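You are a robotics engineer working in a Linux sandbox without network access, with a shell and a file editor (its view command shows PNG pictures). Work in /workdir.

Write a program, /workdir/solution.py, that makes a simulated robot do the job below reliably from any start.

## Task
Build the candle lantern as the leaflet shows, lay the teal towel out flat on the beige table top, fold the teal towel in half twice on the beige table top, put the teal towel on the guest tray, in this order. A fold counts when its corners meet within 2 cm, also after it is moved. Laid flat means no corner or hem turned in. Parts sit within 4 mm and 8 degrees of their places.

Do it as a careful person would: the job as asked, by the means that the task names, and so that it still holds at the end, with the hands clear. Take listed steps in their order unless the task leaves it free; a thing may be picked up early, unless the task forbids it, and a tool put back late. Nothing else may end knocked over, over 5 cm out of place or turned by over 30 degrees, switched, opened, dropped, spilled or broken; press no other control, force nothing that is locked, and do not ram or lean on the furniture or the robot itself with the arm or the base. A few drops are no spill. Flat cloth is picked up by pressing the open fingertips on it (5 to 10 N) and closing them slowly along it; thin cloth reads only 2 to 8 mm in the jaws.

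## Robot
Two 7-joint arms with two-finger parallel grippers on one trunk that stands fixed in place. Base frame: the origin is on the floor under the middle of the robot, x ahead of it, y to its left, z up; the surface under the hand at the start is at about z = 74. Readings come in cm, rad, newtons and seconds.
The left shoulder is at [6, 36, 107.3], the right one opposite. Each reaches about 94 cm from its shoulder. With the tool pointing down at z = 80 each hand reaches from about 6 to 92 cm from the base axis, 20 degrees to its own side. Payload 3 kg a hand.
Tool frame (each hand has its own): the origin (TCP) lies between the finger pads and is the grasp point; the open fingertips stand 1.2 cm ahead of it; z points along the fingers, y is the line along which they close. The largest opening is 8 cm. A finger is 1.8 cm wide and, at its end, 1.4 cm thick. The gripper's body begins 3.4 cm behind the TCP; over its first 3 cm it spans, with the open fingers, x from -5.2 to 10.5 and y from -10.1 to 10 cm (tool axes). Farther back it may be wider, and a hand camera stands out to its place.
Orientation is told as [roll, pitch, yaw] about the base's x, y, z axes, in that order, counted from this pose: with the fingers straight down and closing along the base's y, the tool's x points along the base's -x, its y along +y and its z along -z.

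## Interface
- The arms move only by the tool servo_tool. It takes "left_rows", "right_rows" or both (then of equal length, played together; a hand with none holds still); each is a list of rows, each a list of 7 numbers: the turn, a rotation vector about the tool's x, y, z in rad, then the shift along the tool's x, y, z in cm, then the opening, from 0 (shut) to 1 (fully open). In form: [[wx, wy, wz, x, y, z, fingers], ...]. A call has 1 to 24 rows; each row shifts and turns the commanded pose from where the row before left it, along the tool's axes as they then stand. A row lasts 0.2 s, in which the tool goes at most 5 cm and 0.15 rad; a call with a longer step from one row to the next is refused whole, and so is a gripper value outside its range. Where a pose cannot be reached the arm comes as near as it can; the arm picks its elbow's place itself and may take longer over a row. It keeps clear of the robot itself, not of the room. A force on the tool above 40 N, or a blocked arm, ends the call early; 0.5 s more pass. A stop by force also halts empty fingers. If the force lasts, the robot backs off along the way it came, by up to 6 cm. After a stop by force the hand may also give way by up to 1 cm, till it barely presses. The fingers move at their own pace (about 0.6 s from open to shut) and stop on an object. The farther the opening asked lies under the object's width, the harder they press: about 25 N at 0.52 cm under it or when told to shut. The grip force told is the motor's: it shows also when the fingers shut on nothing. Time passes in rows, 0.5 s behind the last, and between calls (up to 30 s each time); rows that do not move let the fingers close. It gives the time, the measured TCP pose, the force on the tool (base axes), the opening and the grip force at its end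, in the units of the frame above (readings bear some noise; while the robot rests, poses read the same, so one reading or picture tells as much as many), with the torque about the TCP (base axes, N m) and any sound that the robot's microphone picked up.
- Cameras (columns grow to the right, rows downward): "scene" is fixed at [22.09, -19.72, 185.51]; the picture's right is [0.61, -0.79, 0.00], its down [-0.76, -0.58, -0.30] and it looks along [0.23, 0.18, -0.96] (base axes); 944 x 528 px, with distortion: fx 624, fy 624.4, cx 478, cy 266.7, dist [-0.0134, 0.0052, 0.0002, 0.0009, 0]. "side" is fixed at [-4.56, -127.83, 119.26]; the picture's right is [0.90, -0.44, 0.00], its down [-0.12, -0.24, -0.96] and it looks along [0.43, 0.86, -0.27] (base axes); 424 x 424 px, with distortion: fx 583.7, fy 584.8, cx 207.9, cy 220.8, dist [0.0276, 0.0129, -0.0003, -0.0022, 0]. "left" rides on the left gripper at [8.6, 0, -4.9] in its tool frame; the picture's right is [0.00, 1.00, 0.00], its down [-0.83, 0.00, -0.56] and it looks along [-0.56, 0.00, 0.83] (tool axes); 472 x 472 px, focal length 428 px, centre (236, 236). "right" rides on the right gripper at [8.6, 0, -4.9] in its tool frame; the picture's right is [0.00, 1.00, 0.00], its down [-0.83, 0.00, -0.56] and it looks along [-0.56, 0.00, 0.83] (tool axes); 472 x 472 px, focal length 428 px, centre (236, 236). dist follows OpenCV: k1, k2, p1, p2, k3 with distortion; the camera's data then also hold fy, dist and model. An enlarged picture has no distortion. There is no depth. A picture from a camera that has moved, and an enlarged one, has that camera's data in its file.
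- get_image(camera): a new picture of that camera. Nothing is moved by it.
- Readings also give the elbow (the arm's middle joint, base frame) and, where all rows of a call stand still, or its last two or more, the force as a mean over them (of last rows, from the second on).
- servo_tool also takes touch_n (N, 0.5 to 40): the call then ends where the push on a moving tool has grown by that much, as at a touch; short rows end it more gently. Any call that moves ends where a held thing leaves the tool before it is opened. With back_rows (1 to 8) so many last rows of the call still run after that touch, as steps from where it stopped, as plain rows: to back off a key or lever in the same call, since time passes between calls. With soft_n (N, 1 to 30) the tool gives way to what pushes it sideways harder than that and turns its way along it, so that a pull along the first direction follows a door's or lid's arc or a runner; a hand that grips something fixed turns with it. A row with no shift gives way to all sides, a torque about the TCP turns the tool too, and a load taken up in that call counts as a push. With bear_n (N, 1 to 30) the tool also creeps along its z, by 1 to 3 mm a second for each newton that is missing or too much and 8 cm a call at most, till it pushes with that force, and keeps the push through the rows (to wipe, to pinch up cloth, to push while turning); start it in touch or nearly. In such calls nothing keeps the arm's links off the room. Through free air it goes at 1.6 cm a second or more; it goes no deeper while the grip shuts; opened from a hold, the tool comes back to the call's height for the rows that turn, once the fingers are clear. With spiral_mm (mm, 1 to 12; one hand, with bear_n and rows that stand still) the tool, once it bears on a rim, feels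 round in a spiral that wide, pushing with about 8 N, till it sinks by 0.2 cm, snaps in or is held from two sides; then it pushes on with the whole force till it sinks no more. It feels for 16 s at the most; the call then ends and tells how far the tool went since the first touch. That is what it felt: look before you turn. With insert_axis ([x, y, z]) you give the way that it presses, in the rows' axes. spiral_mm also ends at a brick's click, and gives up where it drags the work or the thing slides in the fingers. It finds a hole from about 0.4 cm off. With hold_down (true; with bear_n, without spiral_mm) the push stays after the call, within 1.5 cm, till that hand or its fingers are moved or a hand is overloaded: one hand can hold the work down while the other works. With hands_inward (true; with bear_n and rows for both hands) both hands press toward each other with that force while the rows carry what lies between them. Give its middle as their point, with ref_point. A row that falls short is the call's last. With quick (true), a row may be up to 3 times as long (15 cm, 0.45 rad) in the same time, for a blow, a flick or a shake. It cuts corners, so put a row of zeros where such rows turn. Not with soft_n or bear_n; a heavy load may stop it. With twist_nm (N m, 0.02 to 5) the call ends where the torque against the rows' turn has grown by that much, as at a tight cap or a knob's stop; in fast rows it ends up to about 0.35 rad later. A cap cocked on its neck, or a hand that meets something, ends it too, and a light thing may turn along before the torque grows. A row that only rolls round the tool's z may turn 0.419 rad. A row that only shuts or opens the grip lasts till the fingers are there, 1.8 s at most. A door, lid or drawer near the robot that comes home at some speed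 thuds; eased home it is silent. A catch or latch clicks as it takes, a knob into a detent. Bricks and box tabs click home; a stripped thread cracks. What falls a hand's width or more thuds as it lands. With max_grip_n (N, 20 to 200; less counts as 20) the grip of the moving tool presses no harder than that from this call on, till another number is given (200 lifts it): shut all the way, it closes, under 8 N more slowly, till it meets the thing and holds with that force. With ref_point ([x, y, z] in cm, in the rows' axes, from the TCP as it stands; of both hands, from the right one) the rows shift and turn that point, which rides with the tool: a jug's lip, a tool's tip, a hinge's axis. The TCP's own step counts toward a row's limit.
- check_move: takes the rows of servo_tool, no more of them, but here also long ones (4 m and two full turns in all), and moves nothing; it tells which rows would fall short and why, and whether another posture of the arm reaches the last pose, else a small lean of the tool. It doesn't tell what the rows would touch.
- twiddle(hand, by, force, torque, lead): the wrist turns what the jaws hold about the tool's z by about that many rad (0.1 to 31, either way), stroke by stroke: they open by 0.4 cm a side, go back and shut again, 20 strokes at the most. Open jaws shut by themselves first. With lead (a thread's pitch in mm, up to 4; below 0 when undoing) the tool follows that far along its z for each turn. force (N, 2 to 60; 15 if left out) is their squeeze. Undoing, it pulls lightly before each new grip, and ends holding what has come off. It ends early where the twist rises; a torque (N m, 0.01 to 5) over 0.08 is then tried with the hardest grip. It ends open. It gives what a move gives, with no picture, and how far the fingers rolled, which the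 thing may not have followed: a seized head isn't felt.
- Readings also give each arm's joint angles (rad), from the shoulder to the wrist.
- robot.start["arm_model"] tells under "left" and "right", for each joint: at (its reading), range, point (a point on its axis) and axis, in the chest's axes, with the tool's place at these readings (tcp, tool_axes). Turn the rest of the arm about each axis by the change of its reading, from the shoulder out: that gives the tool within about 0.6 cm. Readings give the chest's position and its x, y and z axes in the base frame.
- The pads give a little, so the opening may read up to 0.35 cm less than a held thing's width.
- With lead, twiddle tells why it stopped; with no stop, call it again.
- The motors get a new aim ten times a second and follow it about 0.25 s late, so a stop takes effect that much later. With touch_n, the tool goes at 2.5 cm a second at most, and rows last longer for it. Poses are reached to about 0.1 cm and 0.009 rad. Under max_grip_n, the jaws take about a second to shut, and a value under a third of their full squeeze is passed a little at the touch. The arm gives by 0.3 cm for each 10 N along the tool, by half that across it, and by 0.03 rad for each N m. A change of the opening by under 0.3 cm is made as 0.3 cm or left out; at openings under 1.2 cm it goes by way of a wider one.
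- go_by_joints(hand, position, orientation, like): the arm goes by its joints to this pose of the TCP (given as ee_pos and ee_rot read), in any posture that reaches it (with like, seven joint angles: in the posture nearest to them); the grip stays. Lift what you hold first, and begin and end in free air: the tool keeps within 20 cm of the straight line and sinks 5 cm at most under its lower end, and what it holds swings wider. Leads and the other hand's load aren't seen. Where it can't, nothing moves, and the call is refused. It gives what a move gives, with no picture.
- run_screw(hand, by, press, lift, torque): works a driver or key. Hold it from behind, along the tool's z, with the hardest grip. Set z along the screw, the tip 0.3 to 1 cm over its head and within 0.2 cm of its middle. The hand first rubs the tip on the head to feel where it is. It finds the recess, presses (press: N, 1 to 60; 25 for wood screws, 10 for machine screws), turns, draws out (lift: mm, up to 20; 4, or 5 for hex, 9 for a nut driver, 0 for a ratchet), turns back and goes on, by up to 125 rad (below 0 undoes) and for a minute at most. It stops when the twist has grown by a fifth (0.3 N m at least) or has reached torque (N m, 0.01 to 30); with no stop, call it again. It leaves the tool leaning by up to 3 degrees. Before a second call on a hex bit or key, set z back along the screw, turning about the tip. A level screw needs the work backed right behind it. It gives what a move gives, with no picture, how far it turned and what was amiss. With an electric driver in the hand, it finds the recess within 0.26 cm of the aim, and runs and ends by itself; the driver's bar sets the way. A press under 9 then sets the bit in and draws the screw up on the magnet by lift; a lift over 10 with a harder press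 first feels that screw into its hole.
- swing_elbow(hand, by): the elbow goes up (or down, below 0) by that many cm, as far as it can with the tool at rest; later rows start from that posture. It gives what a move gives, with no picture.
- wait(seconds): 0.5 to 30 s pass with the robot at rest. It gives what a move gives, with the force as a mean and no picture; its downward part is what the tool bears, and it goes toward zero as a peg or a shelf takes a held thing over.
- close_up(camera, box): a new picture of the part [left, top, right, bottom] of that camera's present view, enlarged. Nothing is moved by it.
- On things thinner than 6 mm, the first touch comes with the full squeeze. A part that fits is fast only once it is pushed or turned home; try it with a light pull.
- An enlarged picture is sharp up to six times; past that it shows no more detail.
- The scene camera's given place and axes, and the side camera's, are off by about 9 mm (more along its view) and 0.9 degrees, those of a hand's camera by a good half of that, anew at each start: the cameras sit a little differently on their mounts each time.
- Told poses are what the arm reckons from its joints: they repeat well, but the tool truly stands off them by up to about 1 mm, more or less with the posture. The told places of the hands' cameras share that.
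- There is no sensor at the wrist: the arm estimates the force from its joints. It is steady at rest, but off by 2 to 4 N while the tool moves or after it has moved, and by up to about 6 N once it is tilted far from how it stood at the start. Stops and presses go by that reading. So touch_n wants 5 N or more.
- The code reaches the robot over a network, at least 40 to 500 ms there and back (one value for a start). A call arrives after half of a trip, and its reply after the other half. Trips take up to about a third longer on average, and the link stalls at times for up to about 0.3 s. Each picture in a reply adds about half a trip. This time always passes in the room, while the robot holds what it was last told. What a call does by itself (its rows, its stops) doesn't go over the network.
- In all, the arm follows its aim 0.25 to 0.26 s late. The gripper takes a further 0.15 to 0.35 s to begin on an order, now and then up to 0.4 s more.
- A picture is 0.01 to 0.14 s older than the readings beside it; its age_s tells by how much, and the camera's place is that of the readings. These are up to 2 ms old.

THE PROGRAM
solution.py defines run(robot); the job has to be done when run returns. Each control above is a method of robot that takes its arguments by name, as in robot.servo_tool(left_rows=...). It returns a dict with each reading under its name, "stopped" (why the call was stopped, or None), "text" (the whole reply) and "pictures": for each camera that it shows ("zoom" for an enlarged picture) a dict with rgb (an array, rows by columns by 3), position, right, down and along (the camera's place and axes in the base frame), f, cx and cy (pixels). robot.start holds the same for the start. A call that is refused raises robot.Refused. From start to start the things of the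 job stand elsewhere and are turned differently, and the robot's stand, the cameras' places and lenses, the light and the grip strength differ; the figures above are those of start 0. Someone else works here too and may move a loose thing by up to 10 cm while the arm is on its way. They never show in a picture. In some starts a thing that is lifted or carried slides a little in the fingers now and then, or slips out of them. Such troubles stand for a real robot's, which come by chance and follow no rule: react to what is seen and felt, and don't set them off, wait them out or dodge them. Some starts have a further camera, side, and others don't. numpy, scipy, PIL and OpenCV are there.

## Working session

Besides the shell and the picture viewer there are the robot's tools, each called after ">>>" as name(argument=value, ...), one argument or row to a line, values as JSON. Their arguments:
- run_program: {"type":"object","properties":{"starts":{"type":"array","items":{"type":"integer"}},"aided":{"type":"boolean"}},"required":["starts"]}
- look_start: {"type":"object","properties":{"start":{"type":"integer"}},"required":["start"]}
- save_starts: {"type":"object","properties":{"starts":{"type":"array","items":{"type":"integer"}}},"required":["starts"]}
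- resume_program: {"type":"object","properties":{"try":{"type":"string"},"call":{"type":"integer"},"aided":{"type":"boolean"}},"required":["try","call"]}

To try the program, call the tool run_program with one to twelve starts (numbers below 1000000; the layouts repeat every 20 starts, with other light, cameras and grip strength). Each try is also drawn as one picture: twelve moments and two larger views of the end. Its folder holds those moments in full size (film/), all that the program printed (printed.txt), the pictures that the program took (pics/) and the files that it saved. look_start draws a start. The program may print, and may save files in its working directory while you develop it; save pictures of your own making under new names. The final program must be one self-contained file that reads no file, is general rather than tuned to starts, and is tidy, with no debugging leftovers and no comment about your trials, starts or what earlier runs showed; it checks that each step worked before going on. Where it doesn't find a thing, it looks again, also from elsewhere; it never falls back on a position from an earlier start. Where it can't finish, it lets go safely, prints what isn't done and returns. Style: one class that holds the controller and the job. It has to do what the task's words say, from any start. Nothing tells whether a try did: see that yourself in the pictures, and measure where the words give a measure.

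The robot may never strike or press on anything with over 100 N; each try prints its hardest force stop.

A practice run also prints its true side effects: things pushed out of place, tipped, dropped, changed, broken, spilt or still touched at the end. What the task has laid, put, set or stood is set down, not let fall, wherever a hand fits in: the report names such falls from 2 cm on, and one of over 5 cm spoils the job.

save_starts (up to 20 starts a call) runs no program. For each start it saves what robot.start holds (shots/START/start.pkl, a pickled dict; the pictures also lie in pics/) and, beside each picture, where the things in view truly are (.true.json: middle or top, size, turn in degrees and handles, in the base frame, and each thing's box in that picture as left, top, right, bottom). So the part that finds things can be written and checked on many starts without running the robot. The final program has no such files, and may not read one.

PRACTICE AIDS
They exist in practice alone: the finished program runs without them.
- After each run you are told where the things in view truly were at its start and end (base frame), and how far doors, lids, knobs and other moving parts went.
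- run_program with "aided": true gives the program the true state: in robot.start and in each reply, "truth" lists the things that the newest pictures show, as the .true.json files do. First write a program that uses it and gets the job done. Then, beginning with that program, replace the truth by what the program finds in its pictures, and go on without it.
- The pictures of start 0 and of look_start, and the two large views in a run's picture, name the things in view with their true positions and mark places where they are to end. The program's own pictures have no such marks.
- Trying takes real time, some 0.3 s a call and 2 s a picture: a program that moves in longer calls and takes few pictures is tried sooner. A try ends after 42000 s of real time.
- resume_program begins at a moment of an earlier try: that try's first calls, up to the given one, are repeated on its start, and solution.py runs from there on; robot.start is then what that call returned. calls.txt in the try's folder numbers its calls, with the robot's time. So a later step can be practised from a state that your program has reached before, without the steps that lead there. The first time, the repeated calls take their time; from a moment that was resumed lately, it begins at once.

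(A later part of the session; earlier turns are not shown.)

```bash
cd /workdir; cmp solution.py src/main.py; wc -l src/main.py; sed -n 1,480p src/main.py
```

```text
1448 src/main.py
"""Builds the candle lantern, lays the teal towel flat, folds it twice and puts it on the guest tray.

Lengths are in cm and angles in rad, in the robot's base frame. Things are found with the two hand
cameras. A step that goes wrong raises RuntimeError; the job then looks again and repeats the step.
"""
import itertools
import math
from types import SimpleNamespace as Record

import cv2
import numpy as np
from scipy import ndimage
from scipy.optimize import least_squares
from scipy.spatial.transform import Rotation

HANDS = ("left", "right")
SIDE = {"left": 1, "right": -1}
OTHER = {"left": "right", "right": "left"}
OPEN = 8.0
TABLE = 74.0
PATIENCE = 2400                                 # seconds after which the towel is not spread anew
CELL = 0.2                                      # grid of the maps of the table
GRID_X, GRID_Y = np.arange(14, 104, CELL), np.arange(-76, 76, CELL)

# In the leaflet's order. Heights count from the part's foot, but seat and lip (the highest thing
# that the foot must pass on its way in) count from the table. clarity is the least score of its rim;
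# hue is how much bluer than the wood a part looks that may fall over.
PARTS = {
    "cup": Record(radii=(2.9, 2.65), height=2.2, grip=2.3, seat=0.6, lip=1.6, clarity=0.5, hue=None),
    "candle": Record(radii=(1.85,), height=5.2, grip=4.2, seat=1.0, lip=2.8, clarity=0.52, hue=0.25),
    "chimney": Record(radii=(2.6, 2.37), height=8.4, grip=6.6, seat=0.95, lip=6.5, clarity=0.45, hue=-0.45),
}
POCKET = Record(radii=(2.975,), height=1.55)
TRAY = Record(length=35.0, width=22.0, height=2.2, floor=0.6, pocket=13.5, bay=-3.5, bay_size=(26.5, 20.6))
LEAFLET = Record(width=42.0, height=26.5, depth=19.3, lean=0.49)
TOWEL = Record(length=44.6, width=29.5, thick=0.55)
WOOD = (0.2, -0.35)                             # the wood's red and blue over its green, as logarithms
WHITE = math.log(258)                           # a colour above this is overexposed


def vec(*values):
    return np.array(values, float)


def unit(v):
    return v / (np.linalg.norm(v) + 1e-9)


def across(v):
    return vec(-v[1], v[0])


def heading(v):
    return math.atan2(v[1], v[0])


def wrap(angle):
    return (angle + math.pi) % (2 * math.pi) - math.pi


def above(xy, height):
    return vec(xy[0], xy[1], TABLE + height)


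def attitude(yaw=0.0, pitch=0.0, roll=0.0):
    """The tool's axes, as columns, for an orientation as the robot tells it."""
    return Rotation.from_euler("xyz", [roll, pitch, yaw]).as_matrix() @ np.diag([-1.0, 1.0, -1.0])


def tilted(axes, way, angle):
    """The axes turned so that the wrist leans by that angle toward a level direction."""
    return Rotation.from_rotvec(angle * vec(*across(way), 0)).as_matrix() @ axes


def on_tips(point, axes, opening=None):
    """The pose that has the middle of the fingertips at a point."""
    return point - 1.2 * axes[:, 2], axes, opening


def yaw_of(axes):
    return wrap(heading(axes[:, 1]) - math.pi / 2)


def lattice(*ranges):
    return np.stack(np.meshgrid(*ranges, indexing="ij"), -1).reshape(-1, len(ranges))


def largest(mask):
    labels, count = ndimage.label(mask)
    return labels == 1 + np.argmax(np.bincount(labels.ravel())[1:]) if count else mask


def cells(mask):
    return np.argwhere(mask) * CELL + (GRID_X[0], GRID_Y[0])


def is_teal(red, blue):
    return (red + blue / 2 < -0.15) & (red < -0.2)


def rectangle(points):
    """The smallest rectangle round the points: its middle, length, width and long axis."""
    middle, (length, width), angle = cv2.minAreaRect(points.astype(np.float32))
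    axis = vec(math.cos(math.radians(angle)), math.sin(math.radians(angle)))
    if length < width:
        length, width, axis = width, length, across(axis)
    return Record(middle=vec(*middle), length=length + CELL, width=width + CELL, axis=axis)


# Points on the open fingers, and on the gripper's body, camera and wrist, in tool axes.
FINGERS = lattice([-0.9, 0.9], [-5.4, 5.4], [1.2, -1])
HULL = np.vstack([
    lattice(np.linspace(-5.2, 4, 5), np.linspace(-10.2, 10.2, 9), [-3.4, -7, -11]),
    lattice(np.linspace(6, 11, 3), [-3.5, 0, 3.5], [-3.4, -7, -11]),
    lattice([-7, 0, 7], [-7, 0, 7], [-16, -22, -28]),
])


class Job:
    def __init__(self, robot):
        self.robot = robot
        self.state = {}
        self.pose = {}
        self.opening = dict.fromkeys(HANDS, OPEN)
        self.mount = {hand: np.zeros(6) for hand in HANDS}    # how far each camera sits off its told place
        self.wood = {}                                        # the table's colour in each camera
        self.dazzled = set()                                  # the hands whose cameras overexpose the table
        self.places = {}                                      # where the foot of each lantern part is
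        self.last_seen = {}
        self.mirages = []                                     # places where a part seemed to be but was not
        self.held = dict.fromkeys(HANDS)
        self.clutter = None                                   # points of the table that are taken otherwise
        self.tray = self.pocket = self.leaflet = None
        self.near = self.wall = None                          # the table's near and left edges
        self.note(robot.start)

    # ------------------------------------------------------------------ moving

    def note(self, reply):
        self.state.update(reply)
        for hand in HANDS:
            roll, pitch, yaw = self.state[hand + "_ee_rot"]
            self.pose[hand] = (vec(*self.state[hand + "_ee_pos"]), attitude(yaw, pitch, roll))

    def at(self, hand):
        return self.pose[hand][0]

    def gap(self, hand):
        return self.state[hand + "_finger_gap"]

    def play(self, steps, **options):
        """Plays each hand's list of (position, axes, opening), a row each; returns why it stopped."""
        count = len(next(iter(steps.values())))
        before = dict(self.pose)
        for first in range(0, count, 24):
            rows = {}
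            for hand, poses in steps.items():
                rows[hand + "_rows"] = []
                for position, axes, opening in poses[first:first + 24]:
                    old_position, old_axes = before[hand]
                    turn = Rotation.from_matrix(old_axes.T @ axes).as_rotvec()
                    shift = old_axes.T @ (position - old_position)
                    rows[hand + "_rows"].append([*turn.tolist(), *shift.tolist(), float(opening / OPEN)])
                    before[hand], self.opening[hand] = (position, axes), opening
            reply = self.robot.servo_tool(**rows, **options)
            self.note(reply)
            if reply["stopped"]:
                return reply["stopped"]
        return None

    def move(self, paths, speed=4.6, **options):
        """Takes each hand through its waypoints (position, axes, opening); what is left out stays.

        speed is in cm a row. With touch_n it returns whether the hand touched something.
        """
        if "left" in paths and self.wall and self.state["left_elbow"][1] > max(39, self.wall - 15):
            self.raise_elbow()
        keys = [{hand: (*self.pose[hand], self.opening[hand]) for hand in paths}]
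        for index in range(max(map(len, paths.values()))):
            key = {}
            for hand, path in paths.items():
                given = path[index] if index < len(path) else ()
                key[hand] = tuple(old if new is None else new
                                  for old, new in itertools.zip_longest(keys[-1][hand], given))
            keys.append(key)
        spans = [max(max(np.linalg.norm(b[hand][0] - a[hand][0]) / speed,
                         Rotation.from_matrix(a[hand][1].T @ b[hand][1]).magnitude() / 0.14, 1e-3)
                     for hand in paths) for a, b in zip(keys, keys[1:])]
        marks = np.r_[0, np.cumsum(spans)]
        weights = np.ones(math.ceil(marks[-1] + 1))
        weights[[0, -1]] = 0.5
        steps = {hand: [] for hand in paths}
        for mark in np.cumsum(weights) / weights.sum() * marks[-1]:
            index = int(np.clip(np.searchsorted(marks, mark) - 1, 0, len(spans) - 1))
            share = (mark - marks[index]) / spans[index]
            for hand in paths:
                (start, axes, _), (end, end_axes, opening) = keys[index][hand], keys[index + 1][hand]
                turn = Rotation.from_rotvec(Rotation.from_matrix(axes.T @ end_axes).as_rotvec() * share)
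                steps[hand].append((start + (end - start) * share, axes @ turn.as_matrix(), opening))
        stopped = self.play(steps, **options)
        if stopped and "as was asked" not in stopped:
            raise RuntimeError(stopped)
        return bool(stopped)

    def raise_elbow(self):
        """Brings the left elbow back over its shoulder, away from the wall."""
        try:
            self.note(self.robot.swing_elbow(hand="left", by=15))
        except self.robot.Refused:
            pass

    def over(self, hand, z):
        """The point over a hand at least so high; farther from the shoulder where the arm cannot fold so tightly."""
        position, axes = self.pose[hand]
        arm, by = (position - 20.7 * axes[:, 2])[:2] - (6, 36 * SIDE[hand]), max(0, z - position[2])
        return position + (*(unit(arm) * np.clip(2 * (32.5 - np.linalg.norm(arm)), 0, by)), by)

    def rise(self, hands, by, speed=3.0):
        self.move({hand: [(self.over(hand, self.at(hand)[2] + by),)] for hand in hands}, speed)

    def travel(self, goals, height=20.0):
        """Takes each hand to its (position, axes, opening), going up before it goes across."""
        self.move({hand: [(self.over(hand, min(TABLE + height, goal[0][2])),), goal] for hand, goal in goals.items()})

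    def fingers(self, hands, openings, **options):
        return self.play({hand: [(*self.pose[hand], opening) for opening in openings] for hand in hands}, **options)

    def park(self, hand):
        """Lifts a hand out of the way and gives its arm a plain posture, the elbow over the shoulder."""
        home = vec(58, min(self.wall - 15 if self.wall else 36, 42) if hand == "left" else -38, TABLE + 44)
        if hand == "left" and self.at(hand)[0] < 46:
            self.travel({hand: (vec(54, self.at(hand)[1] + 4, max(self.at(hand)[2], TABLE + 18)),)}, 13)
        if np.linalg.norm(self.at(hand) - home) > 2:
            self.travel({hand: (home, attitude(), OPEN)})
        if abs(self.state[hand + "_joint angles"][2]) > 0.3:
            swing = -SIDE[hand] * heading(home[:2] - (6, 36 * SIDE[hand]))
            try:
                self.note(self.robot.go_by_joints(hand=hand, position=home.tolist(), orientation=[0, 0, 0],
                                                  like=[swing, -0.1, 0, 2.1, 0, 1.1, swing]))
            except self.robot.Refused:
                pass

    @staticmethod
    def strain(hand, position, axes):
        """How far a pose lies outside what the arm reaches with ease; 0 inside."""
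        shoulder, forward = vec(6, 36 * SIDE[hand], 107.3), axes[:, 2]
        arm = position - 20.7 * forward - shoulder
        reach = np.linalg.norm(arm - 8.8 * unit(arm - (arm @ forward) * forward))
        roll = wrap(SIDE[hand] * (yaw_of(axes) - heading(arm)) + 0.8)
        return max(0, 23 - reach, reach - 70.5, -SIDE[hand] * position[1] - 23) + 10 * max(0, abs(roll) - 2.6)

    def room(self, position, axes, ignore=None):
        """The least distance between the open gripper at a pose and the things round it."""
        points = position + np.vstack([FINGERS, HULL]) @ axes.T
        xy, height = points[:, :2], points[:, 2] - TABLE
        gaps = [height[len(FINGERS):] + 0.5, self.wall - points[:, 1],
                np.maximum(np.linalg.norm(xy - self.pocket[:2], axis=1) - 4, height - 10)]
        for name, foot in self.places.items():
            if name != ignore:
                gaps.append(np.maximum(np.linalg.norm(xy - foot[:2], axis=1) - PARTS[name].radii[0] - 0.7,
                                       points[:, 2] - foot[2] - PARTS[name].height + 0.7))
        along, side = np.abs((xy - self.tray.middle) @ np.c_[self.tray.axis, across(self.tray.axis)]).T
        gaps.append(np.max([along - TRAY.length / 2, side - TRAY.width / 2, height - TRAY.height + 0.7], 0))
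        depth, side = ((xy - self.leaflet.foot) @ np.c_[self.leaflet.back, across(self.leaflet.back)]).T
        gaps.append(np.max([np.abs(side) - LEAFLET.width / 2, depth - LEAFLET.depth, height - LEAFLET.height,
                            height * math.sin(LEAFLET.lean) - depth * math.cos(LEAFLET.lean)], 0))
        return min(map(np.min, gaps))

    def stance(self, hand, position, yaws, pitches=(0, 0.15, -0.15, 0.3, 0.45), ignore=None):
        """The best axes for working at a position; yaws maps each allowed yaw to what it costs."""
        choices = []
        for (yaw, cost), pitch in itertools.product(yaws.items(), pitches):
            axes = attitude(yaw, pitch)
            room = self.room(position, axes, ignore)
            fault = self.strain(hand, position, axes) + 10 * max(0, 0.8 - room)
            cost += 2 * (abs(pitch) + fault + max(0, 2 - room))
            choices.append(Record(cost=cost, fault=fault, axes=axes, yaw=yaw, pitch=pitch))
        return min(choices, key=lambda choice: choice.cost)

    @staticmethod
    def viewpoint(target, height, pitch, yaw=0.0):
        """The open hand's pose from which its camera, so high over a point, has that point in the middle."""
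        axes = attitude(yaw, pitch)
        sight = axes @ (-0.561, 0, 0.828)
        return target + sight * height / sight[2] - axes @ (8.6, 0, -4.9), axes, OPEN

    def overlook(self, hand, spot, height, pitch):
        """A viewpoint over a spot on the table; a lower and more slanting one where the arm needs it."""
        poses = [self.viewpoint(above(spot, 0), height - 20 * less, pitch - less) for less in np.arange(0, 0.55, 0.1)]
        for position, _, _ in poses:
            position[1] = SIDE[hand] * max(SIDE[hand] * position[1], -14)
        return min(poses, key=lambda pose: self.strain(hand, pose[0] + (2, 0, 1), pose[1]))

    # ------------------------------------------------------------------ seeing

    def look(self, hand):
        """A picture with its colour gradients, its colours relative to the wood, and where no finger is."""
        picture = self.robot.get_image(camera=hand)["pictures"][hand]
        rgb = picture["rgb"].astype(np.float32)
        red, green, blue = cv2.split(np.log(cv2.GaussianBlur(rgb, (0, 0), 0.9) + 8))
        tint = np.dstack([red - green, blue - green, green])
        if hand not in self.wood:
            wood = (tint[..., 0] > 0.05) & (tint[..., 1] < -0.2) & (green >= np.median(green))
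            if np.mean(green > WHITE) > 0.15 or wood.mean() < 0.01:
                self.dazzled.add(hand)
            self.wood[hand] = (*WOOD, WHITE) if hand in self.dazzled else np.median(tint[wood], 0)
        tint -= self.wood[hand]
        if hand in self.dazzled:
            tint[red > WHITE, 0] = 0
        smooth = np.log(cv2.GaussianBlur(rgb, (0, 0), 1.2) + 20)
        free = np.ones(green.shape, np.float32)
        slot = int(max(0, 18 * self.gap(hand) - 25))
        free[355:, :236 - slot] = free[355:, 236 + slot:] = 0
        return Record(hand=hand, picture=picture, tint=tint, free=free,
                      slopes=[cv2.Sobel(smooth, -1, dx, 1 - dx, scale=0.125) for dx in (1, 0)])

    def in_camera(self, view, points, mount=None):
        """Points of the base frame in the camera's own axes."""
        mount = self.mount[view.hand] if mount is None else mount
        axes = np.array([view.picture[name] for name in ("right", "down", "along")], float)
        origin = view.picture["position"] + mount[:3] @ axes
        return (points - origin) @ (Rotation.from_rotvec(mount[3:]).as_matrix() @ axes).T

    def pixels(self, view, points):
        local = self.in_camera(view, points)
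        centre = view.picture["cx"], view.picture["cy"]
        return (view.picture["f"] * local[..., :2] / np.maximum(local[..., 2:], 1) + centre).astype(np.float32)

    def chart(self, view, height):
        """A view as a map of the level plane at that height: three layers of colour, and where it saw."""
        pixels = self.pixels(view, lattice(GRID_X, GRID_Y, [TABLE + height])).reshape(len(GRID_X), -1, 2)
        seen = cv2.remap(view.free, pixels, None, cv2.INTER_LINEAR) > 0.99
        return *cv2.split(cv2.remap(view.tint, pixels, None, cv2.INTER_LINEAR)), seen

    def edge_scores(self, view, centres, points, tangents):
        """How clearly the view shows an outline, given by points and their tangents, at each centre; 0 to 1."""
        scores = []
        for batch in np.array_split(centres, 1 + len(centres) // 5000):
            pixels = self.pixels(view, batch[:, None] + points)
            way = self.pixels(view, batch[:, None] + points + 0.02 * tangents) - pixels
            way /= np.linalg.norm(way, axis=-1, keepdims=True) + 1e-9
            slope_u, slope_v = (cv2.remap(slope, pixels, None, cv2.INTER_LINEAR) for slope in view.slopes)
            edge = np.maximum(0, np.linalg.norm(slope_u * way[..., 1:] - slope_v * way[..., :1], axis=-1)
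                              - np.linalg.norm(slope_u * way[..., :1] + slope_v * way[..., 1:], axis=-1))
            scores.append((edge / (edge + 0.025)).mean(1))
        return np.concatenate(scores)

    def ring_scores(self, view, radii, centres, angles):
        """The edge scores of level circles of these radii round each centre."""
        ring = np.vstack([radius * np.c_[np.cos(angles), np.sin(angles), 0 * angles] for radius in radii])
        return self.edge_scores(view, centres, ring, np.cross((0, 0, 1), ring))

    def fallen_scores(self, view, part, centres, angle):
        """The edge scores of a part that lies on its side at each centre, its axis at that angle."""
        axis, arc = vec(math.cos(angle), math.sin(angle), 0), np.linspace(0.3, math.pi - 0.3, 10)
        side = part.radii[0] * unit(np.cross(axis, centres.mean(0) - view.picture["position"]))
        rim = np.outer(np.cos(arc), side) + np.outer(np.sin(arc), np.cross(axis, side))
        flank = np.outer(np.linspace(-0.45, 0.45, 10) * part.height, axis)
        points = np.vstack([rim + part.height / 2 * axis, rim - part.height / 2 * axis, flank + side, flank - side])
        return self.edge_scores(view, centres, points, np.vstack([np.cross(axis, rim)] * 2 + [axis] * 20))

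    def fit_ring(self, view, radii, guess, span, depth=0.0, angles=np.linspace(0, 2 * math.pi, 48, endpoint=False)):
        """The centre of the best ring within span of a guess (and depth along the sight), and its score."""
        step = 0.1
        for _ in range(3):
            ways = np.array([(1, 0, 0), (0, 1, 0), 3 * unit(guess - view.picture["position"])])
            counts = [round(size / step) for size in (span, span, depth / 3)]
            centres = guess + step * lattice(*(np.arange(-count, count + 1) for count in counts)) @ ways
            scores = self.ring_scores(view, radii, centres, angles)
            guess, span, depth, step = centres[scores.argmax()], step, min(depth, 3 * step), step / 3
        return guess, scores.max()

    def calibrate(self, hand, radii, centre, views):
        """Finds how the camera sits on its mount from views of one ring at a known height."""
        sightings = []
        for view in views:
            seen, score = self.fit_ring(view, radii, centre, 2.2, 3.0)
            if score > 0.4:
                sightings.append((view, self.in_camera(view, seen)))

        def misfit(unknowns):
            parts = [unknowns[:3] / (0.4, 0.4, 0.8), unknowns[3:6] / 0.006]
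            for view, seen in sightings:
                local = self.in_camera(view, vec(*unknowns[6:], centre[2]), unknowns[:6])
                parts.append((local[:2] - seen[:2] * local[2] / seen[2]) / (0.01 + 0.001 * seen[2]))
                parts.append([(local[2] - seen[2]) / (0.05 + 0.0006 * seen[2] ** 2)])
            return np.concatenate(parts)

        if len(sightings) < 3:
            return False
        fit = least_squares(misfit, np.r_[np.zeros(6), centre[:2]], x_scale=[1, 1, 1, 0.02, 0.02, 0.02, 1, 1])
        if np.abs(fit.fun).max() > 5:
            return False
        self.mount[hand] = fit.x[:6]
        return True

    def views_from(self, hand, poses):
        for pose in poses:
            self.travel({hand: pose})
            yield self.look(hand)

    def look_down(self, hand, target, height):
        """A close view of a point, from straight above if the arm can manage that."""
        poses = [self.viewpoint(target, height, pitch, -SIDE[hand] * yaw)
                 for pitch in (0.58, 0.3) for yaw in (0, 0.8, 1.6)]
        self.travel({hand: min(poses, key=lambda pose: self.strain(hand, *pose[:2])
                               + max(0, 3 - self.room(*pose[:2])))})
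        return self.look(hand)

    def find_tray(self):
        """Finds the dark tray and the pocket at its far end; returns the view that showed them."""
        spots = [(55, -40), (50, -50), (62, -30), (48, -25), (66, -48)]
        if self.tray:
            spots.insert(0, self.tray.middle)
        for view in self.views_from("right", [self.overlook("right", spot, 55, 0.3) for spot in spots]):
            red, blue, light, seen = self.chart(view, TRAY.height)
            dark = ndimage.binary_closing(seen & (red + blue > 0.13) & (red > 0) & (light < -0.35), iterations=2)
            dark = largest(ndimage.binary_opening(ndimage.binary_fill_holes(dark), iterations=3))
            if not dark.any():
                continue
            tray = rectangle(cells(dark))
            if abs(tray.length - TRAY.length) < 2.5 and abs(tray.width - TRAY.width) < 2.5:
                tray.axis *= np.sign(tray.axis[0])
                self.tray = tray
                self.pocket = above(tray.middle + TRAY.pocket * tray.axis, POCKET.height)
                return view
        raise RuntimeError("the tray was not found")

    def find_edges(self, views):
        """Finds the table's near and left edges, where the wood gives way to grey."""
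        greys = []
        for view in views:
            red, blue, _, seen = self.chart(view, 0)
            greys.append(np.ma.masked_array(blue - red, ~seen))
        grey = np.ma.mean(np.ma.stack(greys), 0)

        def edge(band, axis, places, outward):
            profile = np.where(band.count(axis) > 25, np.ma.median(band, axis).filled(0), np.nan)
            shown = ~np.isnan(profile)
            wood = largest(ndimage.binary_closing(shown & (np.nan_to_num(profile) < 0.09), iterations=3))
            if not wood.any():
                raise RuntimeError("the table's edges were not found")
            return outward * np.max(outward * places[wood])

        self.near = edge(grey[:, GRID_Y > self.tray.middle[1] + 15], 1, GRID_X, -1)
        self.wall = edge(grey[(GRID_X > self.near + 2) & (GRID_X < self.near + 32)], 0, GRID_Y, 1)

    def find_leaflet(self, views, least):
        """Finds the foot of the standing leaflet: a line with wood before it and paper behind it."""
        votes = 0
        for view in views:
            red, blue, _, seen = self.chart(view, 0)
            paper = (blue - red > 0.3) & (red + blue / 2 > -0.12)
            votes = votes + seen * (1.0 * paper - (np.abs(blue - red) < 0.12))
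        votes = np.sign(votes).astype(np.float32)[::2, ::2]
        offsets = lattice(*[np.arange(-65, 66) * 2 * CELL] * 2)
        best = (0, None, None)
        for angle in np.radians(np.arange(-30, 31, 1.5)):
            back = vec(math.cos(angle), math.sin(angle))
            depth, side = offsets @ back, np.abs(offsets @ across(back)) - LEAFLET.width / 2
            inside = (depth > 0) & (depth < 2) & (side < 0)
            kernel = (2.0 * inside - ((np.abs(depth) < 2) & (side < 3))).reshape(131, 131)
            scores = cv2.filter2D(votes, -1, kernel / np.abs(kernel).sum(), borderType=cv2.BORDER_CONSTANT)
            row, column = np.unravel_index(scores.argmax(), scores.shape)
            if scores.max() > best[0]:
                best = scores.max(), vec(GRID_X[2 * row], GRID_Y[2 * column]), back
        if best[0] > least:
            self.leaflet = Record(foot=best[1], back=best[2])

    def barred(self, ground):
        """Which of these places hold no loose part: those under the leaflet, in the pocket or seen to be empty."""
        depth, side = ((ground - self.leaflet.foot) @ np.c_[self.leaflet.back, across(self.leaflet.back)]).T
        barred = ((np.linalg.norm(ground - self.pocket[:2], axis=1) < 5)
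                  | ((depth > -2) & (np.abs(side) < LEAFLET.width / 2 + 1)))
        for place in self.mirages:
            barred |= np.linalg.norm(ground - place[:2], axis=1) < 1
        return barred

    def find_parts(self, names, views):
        """Finds standing parts by their rims, which agree between the views only at the right height."""
```

```bash
cd /workdir; sed -n 480,880p src/main.py
```

```text
        """Finds standing parts by their rims, which agree between the views only at the right height."""
        ground = lattice(np.arange(self.near + 1, self.near + 58, 0.3), np.arange(-62, self.wall, 0.3))
        shape = (len(np.unique(ground[:, 0])), -1)
        angles = np.linspace(0, 2 * math.pi, 20, endpoint=False)
        found = {}
        for name in names:
            part = PARTS[name]
            centres = np.c_[ground, np.full(len(ground), TABLE + part.height)]
            total, count = np.zeros(len(ground)), np.zeros(len(ground))
            for view in views:
                inner = ndimage.minimum_filter(view.free, 41, mode="constant")
                column, row = np.clip(self.pixels(view, centres), 0, len(inner) - 1).astype(int).T
                seen = inner[row, column] > 0
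                if seen.any():
                    scores = np.zeros(len(ground))
                    scores[seen] = self.ring_scores(view, part.radii[:1], centres[seen], angles)
                    scores[cv2.blur(view.tint[..., 0], (15, 15))[row, column] < -0.27] /= 2    # the towel's weave
                    total += seen * np.log(ndimage.maximum_filter(scores.reshape(shape), 3).ravel() + 0.02)
                    count += seen
            scores = np.exp((total + math.log(0.4)) / (count + 1))
            scores[(count < 2) | self.barred(ground)] = 0
            for other, foot in {**self.places, **found}.items():
                if other in found or other not in names:
                    scores[np.linalg.norm(ground - foot[:2], axis=1) < 4] = 0
            if scores.max() > part.clarity:
                found[name] = above(ground[scores.argmax()], 0)
        self.places.update(found)
        return found

    def fallen_spots(self, name, views):
        """Up to three places that have the colour of a part, the likeliest first."""
        part, total, count = PARTS[name], 0, 0
        for view in views:
            red, blue, _, seen = self.chart(view, part.radii[0])
            total = total + seen * ~is_teal(red, blue) * np.clip((blue - red) / part.hue, 0, 1)
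            count = count + seen
        ground = lattice(GRID_X, GRID_Y)
        scores = cv2.GaussianBlur(total / (count + 0.3), (0, 0), 8).ravel()
        scores[self.barred(ground) | (np.abs(ground[:, 0] - self.near - 30) > 28) | (ground[:, 1] > self.wall - 2)] = 0
        spots = [foot[:2] for foot in self.places.values()]
        for _ in range(3):
            for spot in spots:
                scores[np.linalg.norm(ground - spot, axis=1) < 6] = 0
            if scores.max() > 0.28:
                spots.append(ground[scores.argmax()])
        return spots[len(self.places):]

    def fit_fallen(self, view, name, spot):
        """How a part lies near a spot: its middle, and the ways that its top may point; or None."""
        part = PARTS[name]
        middle, angle, step, turns = above(spot, part.radii[0]), 0.0, 0.2, np.arange(0, math.pi, 0.09)
        for span in (15, 4, 3):
            centres = middle + step * lattice(*[np.arange(-span, span + 1)] * 2, [0])
            scores = np.array([self.fallen_scores(view, part, centres, angle + turn) for turn in turns])
            turn, centre = np.unravel_index(scores.argmax(), scores.shape)
            middle, angle = centres[centre], angle + turns[turn]
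            step, turns = step / 2, np.linspace(-0.4, 0.4, 5) * step
        if scores.max() < 0.48:
            return None

        def wick(top):
            line = np.outer(np.arange(-0.6, 0.61, 0.05), np.cross(top, (0, 0, 1)))
            points = middle + (part.height / 2 + 0.6) * top + line
            light = cv2.remap(view.tint, self.pixels(view, points[None]), None, cv2.INTER_LINEAR)[0, :, 2]
            return np.max(ndimage.grey_closing(light, 11) - light)

        tops = [end * vec(math.cos(angle), math.sin(angle), 0) for end in (1, -1)]
        return Record(middle=middle, tops=[max(tops, key=wick)] if name == "candle" else tops, score=scores.max())

    def part_views(self):
        """Views of the left part of the table, where the lantern's parts are laid out. If the left camera
        is dazzled, the right hand takes them from its own side."""
        if "left" in self.dazzled:
            self.park("left")
            poses = [self.viewpoint(above((x, 33), 0), 48, 0, yaw)
                     for x, yaw in ((62, 1.0), (62, 1.4), (46, 1.7), (46, 1.2))]
            views = list(self.views_from("right", poses))
            self.park("right")
            return views
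        left = min(self.wall - 22, 43)
        spots = [(20, left - 14), (20, left), (32, left - 3), (32, left - 17)]
        return list(self.views_from("left", [self.overlook("left", (self.near + x, y), 52, 0.45) for x, y in spots]))

    def survey(self):
        """Finds the tray, the table's edges, the leaflet and the parts, and calibrates both cameras."""
        self.travel({"left": self.viewpoint(above((46, 28), 0), 56, 0.5)})
        far_view = self.find_tray()
        first_view = self.look("left")
        if "left" not in self.dazzled:
            self.find_edges([first_view])
        views = self.part_views()
        self.find_edges(views)
        for shift, least in ((0, 0.6), (8, 0.55), (-8, 0.45)):
            spot = self.near + 34 + shift, self.tray.middle[1] + 26
            views += self.views_from("right", [self.overlook("right", spot, 52, 0.3)])
            self.find_leaflet(views, least)
            if self.leaflet:
                break
        else:
            raise RuntimeError("the leaflet was not found")
        for _ in range(3):
            poses = [self.viewpoint(self.pocket, *stance)
                     for stance in ((19, 0.4, 0), (10, 0, 0), (13, 0, 1.3), (18, 0, 0.2), (13, 0, -1.5))]
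            poses = [pose for pose in poses if self.strain("right", *pose[:2]) < 1]
            if self.calibrate("right", POCKET.radii, self.pocket, [far_view, *self.views_from("right", poses)]):
                break
            far_view = self.find_tray()
        else:
            raise RuntimeError("the tray's pocket was not found")
        self.find_tray()
        self.park("right")
        self.find_parts(list(PARTS), views[:4])
        for name in sorted(self.places, key=lambda name: np.linalg.norm(self.places[name][:2] - (55, 25))):
            rim = self.places[name] + (0, 0, PARTS[name].height)
            close = max(11, 17 - PARTS[name].height)
            poses = [self.viewpoint(rim, *stance)
                     for stance in ((21, 0.2, -1), (21, 0.2, 0), (close, 0, 0.3), (20, 0.2, 1))]
            poses = [pose for pose in poses if self.strain("left", *pose[:2]) < 1 and self.room(*pose[:2]) > 2]
            if len(poses) > 2 and self.calibrate("left", PARTS[name].radii, rim, list(self.views_from("left", poses))):
                break

    def find_towel(self, view, height=0.4):
        """The towel's outline in a view: its points, area and rectangle, and its tips, sharpest first."""
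        red, blue, _, seen = self.chart(view, height)
        mask = ndimage.binary_opening(seen & is_teal(red, blue))
        mask = largest(ndimage.binary_fill_holes(ndimage.binary_closing(mask, iterations=2)))
        points = cells(mask)
        if len(points) * CELL ** 2 < 15:
            return None
        disc = cv2.getStructuringElement(cv2.MORPH_ELLIPSE, (25, 25)).astype(np.float32)
        angles = 360 * cv2.filter2D((mask | ~seen).astype(np.float32), -1, disc / disc.sum())
        rim = mask & ~ndimage.binary_erosion(mask) & (angles < max(155, angles[mask].min() + 10))
        tips = []
        for angle, point in sorted(zip(angles[rim], cells(rim)), key=lambda pair: pair[0]):
            if all(np.linalg.norm(point - tip.point) > 2.6 for tip in tips):
                inward = unit(points[np.linalg.norm(points - point, axis=1) < 4.5].mean(0) - point)
                tips.append(Record(point=point, inward=inward, angle=float(angle)))
        return Record(points=points, area=len(points) * CELL ** 2, tips=tips, box=rectangle(points), view=view,
                      whole=not (ndimage.binary_dilation(mask, iterations=3) & ~seen).any())

    def hem_score(self, view, start, end):
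        """The share of the way between two points along which the view shows an unbroken hem."""
        shares, offsets = lattice(np.linspace(0.08, 0.92, 50), np.arange(-2.5, 2.55, 0.1)).T
        points = start + np.outer(shares, end - start) + np.outer(offsets, unit(across(end - start)))
        pixels = self.pixels(view, np.c_[points, np.full(len(points), TABLE + 0.8)]).reshape(50, -1, 2)
        strip = cv2.remap(view.tint, pixels, None, cv2.INTER_LINEAR)
        steps = np.linalg.norm(ndimage.gaussian_filter(strip, (0.8, 1, 0), order=(0, 1, 0)), axis=2)
        best = np.zeros(steps.shape[1])
        for row in np.clip(steps / 0.02 - 0.5, 0, 1):
            best = ndimage.maximum_filter1d(best, 5) + row
        return best.max() / len(steps)

    def find_corners(self, view, tip, ways):
        """Measures how well the layers of the folded towel meet at its free corner, which is near tip.

        Counted along the two ways that lead inward from there, outer is the corner of the outline and
        top that of the top layer: the innermost point from which an edge runs along each way. spread
        allows for the bottom layer, which the first fold leaves hidden a little inward along the second way.
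        """
        ticks = np.arange(-3, 8, 0.05)
        ground = lattice(ticks, ticks)
        pixels = self.pixels(view, tip + np.c_[ground @ ways, np.zeros(len(ground))]).reshape(len(ticks), -1, 2)
        patch = cv2.remap(np.log(view.picture["rgb"].astype(np.float32) + 20), pixels, None, cv2.INTER_LINEAR)
        red, blue, _ = cv2.split(cv2.remap(view.tint, pixels, None, cv2.INTER_LINEAR))
        cloth = largest(ndimage.binary_opening(is_teal(red, blue), iterations=2))
        runs = []
        for image in (patch, patch.transpose(1, 0, 2)):
            slope = ndimage.gaussian_filter(image, (1.3, 3, 0), order=(1, 0, 0))
            edge = np.linalg.norm(slope - ndimage.gaussian_filter1d(slope, 3, 0), axis=2)
            run = np.clip(0.4 * edge / np.median(edge[120:, 120:]) - 0.6, 0, 1)
            for column in reversed(range(len(ticks) - 2)):
                onward = np.maximum(run[:, column + 1], 0.98 * ndimage.maximum_filter1d(run[:, column + 2], 3))
                run[:, column] = 0.975 * onward + 0.025 * run[:, column]
            runs.append(run)
        scores = np.minimum(runs[0], runs[1].T) * ndimage.binary_dilation(cloth, iterations=6)
        scores = ndimage.gaussian_filter(scores, 1)[:160, :160]
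        if scores.max() < 0.65 or not cloth.any():
            raise RuntimeError("the folded towel shows no corner")
        rim = ground[cloth.ravel()]
        outer = rim[rim.sum(1) < rim.sum(1).min() + 3].min(0)
        peaks = scores == ndimage.maximum_filter(scores, 11)
        corners, scores = ticks[np.argwhere(peaks)], scores[peaks]
        clearest = scores[np.linalg.norm(corners - outer, axis=1) > 0.7].max()
        corners = corners[scores >= np.clip(clearest - 0.05, 0.65, 0.8)]
        top = corners[corners.sum(1).argmax()]
        spread = max(np.linalg.norm(corners - outer, axis=1).max(), math.dist(top, outer + (0, 1.3)))
        return Record(outer=tip[:2] + outer @ ways, top=tip[:2] + top @ ways, lag=top - outer, spread=spread)

    # ------------------------------------------------------------------ the lantern

    def sight_ring(self, hand, radii, guess, axes):
        """Hovers over a ring and measures its centre, always from the same place in the tool's axes."""
        for _ in range(3):
            self.travel({hand: (guess - axes @ (2.5, 0, 13), axes)})
            view = self.look(hand)
            centre, score = self.fit_ring(view, radii, guess, 2.0)
            if score < 0.45:
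                return None, view
            if np.linalg.norm(centre - guess) < 0.8:
                break
            guess = centre
        return centre, view

    def foot_offset(self, view, name):
        """How far along the tool's x a held part's foot stands, by the arc that faces the camera."""
        part, (position, axes) = PARTS[name], self.pose[view.hand]
        angles = heading(axes[:, 0]) + np.linspace(-1.15, 1.15, 48)
        foot, score = self.fit_ring(view, part.radii[:1], position - (0, 0, part.grip), 0.9, angles=angles)
        return (foot - position)[:2] @ axes[:2, 0] if score > 0.4 else None

    def search(self, name):
        """Looks for a part that is not where it was: round that place, then all over the table."""
        sweeps = [("left", [(self.near + x, self.wall - y) for x in (10, 24, 36) for y in (22, 38)]),
                  ("right", [(self.near + x, self.tray.middle[1] + y) for y in (44, 22, 2) for x in (10, 24, 36)])]
        if name in self.last_seen:
            spot = self.last_seen.pop(name)[:2]
            spot[1] = min(spot[1], self.wall - 20)
            sweeps.insert(0, ("left" if spot[1] > 5 else "right", spot + [(0, -6), (0, 5), (9, 0)]))
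        for hand, spots in sweeps:
            self.park(OTHER[hand])
            poses = [self.overlook(hand, (max(x, 40), y), 50, 0.45 if x > 36 else 0.7) for x, y in spots]
            views = self.part_views() if hand == "left" and hand in self.dazzled else list(self.views_from(hand, poses))
            if self.find_parts([name], views):
                return
            if PARTS[name].hue and any(self.stand_up(name, spot) for spot in self.fallen_spots(name, views)):
                return
        self.mirages.clear()
        raise RuntimeError(f"the {name} was not found")

    def stand_up(self, name, spot):
        """Stands a part up that has fallen near a spot; returns whether it lay there.

        The hand takes it with the wrist leaning over its top and tips it upright. Where the arm has no
        room for that, the part is first laid down in a better place.
        """
        part, hand = PARTS[name], "left" if spot[1] > 8 else "right"
        shoulder = vec(6, 36 * SIDE[hand])
        self.park(OTHER[hand])
        for _ in range(3):
            lie = self.fit_fallen(self.look_down(hand, above(spot, part.radii[0]), 22), name, spot)
            if not lie:
                return False
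            grips = []
            for top, (pitch, flip) in itertools.product(lie.tops, ((0.85, 0), (0, 0), (0, math.pi))):
                point = above(lie.middle + (part.height / 2 - 0.56 * part.radii[0]) * top, max(part.radii[0], 2.2))
                grip = self.stance(hand, point, {wrap(heading(top) + flip): 0}, (pitch,))
                grip.point = point
                grip.cost += 20 * grip.fault - 10 * pitch * np.sign(top[:2] @ unit(spot - shoulder) + 0.35)
                grips.append(grip)
            grip = min(grips, key=lambda grip: grip.cost)
            self.travel({hand: (grip.point + (0, 0, 12), grip.axes, OPEN)})
            self.move({hand: [(grip.point + (0, 0, 5),)]}, 3)
            self.grasp(hand, name, grip.point)
            self.rise([hand], 10, 1.0)
            foot = self.free_spot([hand])
            spot, yaws = foot[:2], [wrap(heading(foot[:2] - shoulder) + turn) for turn in (-1.57, 1.57)]
            ease = {yaw: abs(wrap(yaw - grip.yaw)) for yaw in yaws}
            stance = self.stance(hand, foot + (0, 0, part.grip), ease, (-0.62 if grip.pitch else 0,))
            self.set_down(hand, foot, stance.axes)
            if grip.pitch:
                self.park(hand)
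                return True
            del self.places[name]
        return False

    def part_stance(self, hand, name, foot, pitches):
        yaws = {yaw: 0.4 * abs(yaw) for yaw in np.arange(-1.8, 1.81, 0.2)}
        return self.stance(hand, foot + (0, 0, PARTS[name].grip), yaws, pitches, ignore=name)

    def grasp(self, hand, name, grip):
        if self.move({hand: [(grip,)]}, 0.5, touch_n=9) and self.at(hand)[2] > grip[2] + 0.4:
            raise RuntimeError(f"the fingers met something on the way down to the {name}")
        self.fingers([hand], [0])
        if not -0.6 < self.gap(hand) - 2 * PARTS[name].radii[0] < 0.3:
            raise RuntimeError(f"the fingers missed the {name}")
        self.held[hand] = name

    def pick(self, hand, name):
        """Takes a part by its sides, looking twice on the way down, and lifts it gently. A dazzled camera
        may not show the white candle, which is then taken where the other one saw it. Returns by how
        much foot_offset is out for this part."""
        part, foot = PARTS[name], self.places[name]
        stance = self.part_stance(hand, name, foot, (0, 0.15, 0.3, 0.45, -0.15) if hand == "left" else (0,))
        self.opening[hand] = OPEN
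        rim, _ = self.sight_ring(hand, part.radii, foot + (0, 0, part.height), stance.axes)
        if rim is not None:
            self.move({hand: [(rim + (0, 0, 6),), (rim + (0, 0, 3),)]}, 3)
            nearer, score = self.fit_ring(self.look(hand), part.radii, rim, 1.0, 1.2)
        if rim is not None and score > 0.45 and math.dist(nearer[:2], rim[:2]) < 0.8:
            self.places[name] = foot = rim - (0, 0, part.height)
        else:
            self.last_seen[name] = self.places.pop(name)
            if name != "candle" or hand not in self.dazzled:
                self.mirages.append(foot)
                raise RuntimeError(f"the {name} is no longer where it was")
        self.grasp(hand, name, foot + (0, 0, part.grip))
        expected = (foot - self.at(hand))[:2] @ self.pose[hand][1][:2, 0]
        seen = self.foot_offset(self.look(hand), name) if hand == "right" else None
        self.rise([hand], 8, 1.0)
        self.places.pop(name, None)
        return seen - expected if seen is not None and abs(seen - expected) < 0.35 else 0

    def free_spot(self, hands):
        """A place on the table, away from its edge and the other things, that these hands reach."""
        def freedom(xy):
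            gaps = [np.linalg.norm(xy - foot[:2]) - 9 for foot in self.places.values()]
            gaps.append(np.linalg.norm(self.clutter - xy, axis=1).min() - 5)
            gaps += [4 - 2 * self.strain(hand, above(xy, height), attitude()) for hand in hands for height in (3, 20)]
            return (min(gaps) - 0.02 * np.linalg.norm(xy - self.at(hands[0])[:2])
                    - 0.2 * max(0, abs(xy[1]) - 14) - 0.3 * max(0, self.near + 15 - xy[0]))

        spots = lattice(self.near + np.arange(7, 29, 2), np.arange(self.tray.middle[1] + 20, self.wall - 14, 2))
        return above(max(spots, key=freedom), 0)

    def set_down(self, hand, foot, axes=None):
        """Lowers the held part onto the table, however far it has slid in the fingers. Without axes,
        the tool keeps the pitch that it has."""
        name = self.held[hand]
        grip = foot + (0, 0, PARTS[name].grip)
        if axes is None:
            axes = self.part_stance(hand, name, foot, (math.asin(self.pose[hand][1][2, 0]),)).axes
        self.travel({hand: (grip + (0, 0, 9), axes)})
        if self.move({hand: [(above(foot, PARTS[name].height + 1.5),)]}, 0.4, touch_n=9):
            self.clutter = np.vstack([self.clutter, foot[:2]])
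            self.rise([hand], 6)
            raise RuntimeError(f"something lies where the {name} was to stand")
        self.move({hand: [(above(foot, 1.7),)]}, 0.3, touch_n=6)
        self.fingers([hand], [OPEN])
        self.held[hand], self.places[name] = None, foot
        self.rise([hand], 12)

    def insert(self, name, bias):
        """Lowers the held part into its seat, lets go once it is home, and checks how it stands."""
        part, cup = PARTS[name], PARTS["cup"]
        radii, height = (POCKET.radii, POCKET.height) if name == "cup" else (cup.radii, cup.seat + cup.height)
        axes = attitude()
        self.travel({"right": (above(self.pocket[:2] - 14 * self.tray.axis + (0, 15), part.grip + 9), axes)})
        for _ in range(4):
            target, view = self.sight_ring("right", radii, above(self.pocket, height), axes)
            if target is None:
                raise RuntimeError(f"the seat of the {name} is no longer where it was")
            self.pocket = above(target, POCKET.height)
            offset = self.foot_offset(view, name)
            if offset is None or abs(offset - bias) > 0.7:
                raise RuntimeError(f"the {name} has slid in the fingers")
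            home = above(target - (offset - bias) * axes[:, 0], part.seat + part.grip)
            self.move({"right": [(above(home, part.lip + part.grip + 3),),
                                 (above(home, part.lip + part.grip + 1),)]}, 2.5)
            self.move({"right": [(home - (0, 0, 0.5),)]}, 0.4, touch_n=6)
            if 0.35 < self.at("right")[2] - home[2] < 2.3:
                self.fingers(["right"], [0, 0], bear_n=8, spiral_mm=3)
            if abs(self.at("right")[2] - home[2]) < 0.35:
                break
            self.rise(["right"], part.lip + 1, 1.5)
        else:
            raise RuntimeError(f"the {name} does not go into its seat")
        self.fingers(["right"], [OPEN])
        self.held["right"], self.places[name] = None, above(target, part.seat)
        self.move({"right": [(above(self.at("right"), part.seat + part.height + 3),)]}, 2)
        if not self.seated(name):
            raise RuntimeError(f"the {name} does not stand in its seat")
        del self.places[name]

    def seated(self, name):
        part = PARTS[name]
        rim, _ = self.sight_ring("right", part.radii, above(self.pocket, part.seat + part.height), attitude())
        return rim is not None and np.linalg.norm((rim - self.pocket)[:2]) < 0.55

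    def build_lantern(self):
        self.survey()
        self.clutter = self.look_at_towel().points[::20]
        for name in PARTS:
            self.mirages.clear()
            for _ in range(8):
                try:
                    if name not in self.places:
                        self.search(name)
                    if self.strain("right", self.places[name] + (3, 3, 20), attitude()) > 0:
                        self.park("right")
                        self.pick("left", name)
                        self.set_down("left", self.free_spot(HANDS))
                    self.park("left")
                    self.insert(name, self.pick("right", name))
                    print(f"The {name} stands in its seat.")
                    break
                except RuntimeError as trouble:
                    print(f"Setback: {trouble}")
                    self.let_go()
                    self.park("left")
                    self.find_tray()
            else:
                raise RuntimeError(f"the {name} could not be put in its place")

    # ------------------------------------------------------------------ handling cloth

    @property
    def bench(self):
        """The free stretch of table between the tray, the leaflet and the robot."""
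        right = self.tray.middle[1] + (np.abs(self.tray.axis) @ (TRAY.width, TRAY.length)) / 2
        ends = [self.leaflet.foot + side * LEAFLET.width / 2 * across(self.leaflet.back) for side in (-1, 1)]
        return Record(near=max(self.near + 1.3, 25.5), far=min(end[0] for end in ends), middle=max(0, right + 29.5))
```

```bash
cd /workdir; cat tools/mont.py; cat lab/ld.py; cd runs/063_start563/pics; python3 /workdir/tools/mont.py /tmp/m.png 4 400 $(ls 0[0-4]*_left.png | head -12)
```

```text
import sys, cv2, numpy as np
def mont(ims, cols, w=None, labels=None):
    h0,w0=ims[0].shape[:2]
    if w is None: w=w0
    h=int(h0*w/w0)
    out=[]
    for i,im in enumerate(ims):
        s=min(w/im.shape[1],h/im.shape[0])
        r=cv2.resize(im,(int(im.shape[1]*s),int(im.shape[0]*s)),interpolation=cv2.INTER_AREA if s<1 else cv2.INTER_CUBIC)
        c=np.zeros((h,w,3),np.uint8); c[:r.shape[0],:r.shape[1]]=r
        if labels: cv2.putText(c,str(labels[i]),(4,16),cv2.FONT_HERSHEY_SIMPLEX,0.5,(0,0,255),2)
        out.append(c)
    while len(out)%cols: out.append(np.zeros((h,w,3),np.uint8))
    return np.vstack([np.hstack(out[i:i+cols]) for i in range(0,len(out),cols)])
if __name__=='__main__':
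    o,cols,w=sys.argv[1],int(sys.argv[2]),int(sys.argv[3]); fs=sys.argv[4:]
    cv2.imwrite(o,mont([cv2.imread(f) for f in fs],cols,w,[f.split('/')[-1][:-4] if 'shots' not in f else f.split('/')[1] for f in fs]))
import sys,pickle,glob,re,numpy as np,cv2
sys.path.insert(0,'/workdir/src'); import importlib, main as M
from main import *
class R: pass
def load(f):
    p,t,s=pickle.load(open(f,'rb')); r=R(); r.start=s; r.get_image=lambda camera:{'pictures':{camera:p}}
    j=Job(r); j.mount=s['mount']; j.wood=dict(s['wood']); v=j.look(s['hand'])
    tw=[x for x in t or [] if x['name']=='teal towel']; K=np.array(tw[0]['own_corners']) if tw else None
    return j,v,K
def looks(run):
    for d in sorted(glob.glob(f'/workdir/runs/{run}_start*')):
        for l in open(d+'/log.txt'):
            if m:=re.search(r' look_at_towel .*area (\d+) .* v(\d+)',l):
                yield d.split('start')[1],int(m[2]),int(m[1]),glob.glob(f'{d}/p{int(m[2]):03d}*.pkl')[0]
def show(ims,cols,W=300,name='a'):
    ims=[cv2.resize(i,(W,W*i.shape[0]//i.shape[1]),interpolation=cv2.INTER_AREA) for i in ims]
    while len(ims)%cols: ims.append(ims[0]*0)
    cv2.imwrite(f'/workdir/v/{name}.png',np.vstack([np.hstack(ims[i:i+cols]) for i in range(0,len(ims),cols)]))
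def img(v):
    im=v.picture['rgb'][:350,:,::-1].astype(np.float32); return np.ascontiguousarray(np.clip(im*170/np.percentile(im,80),0,255).astype(np.uint8))
```

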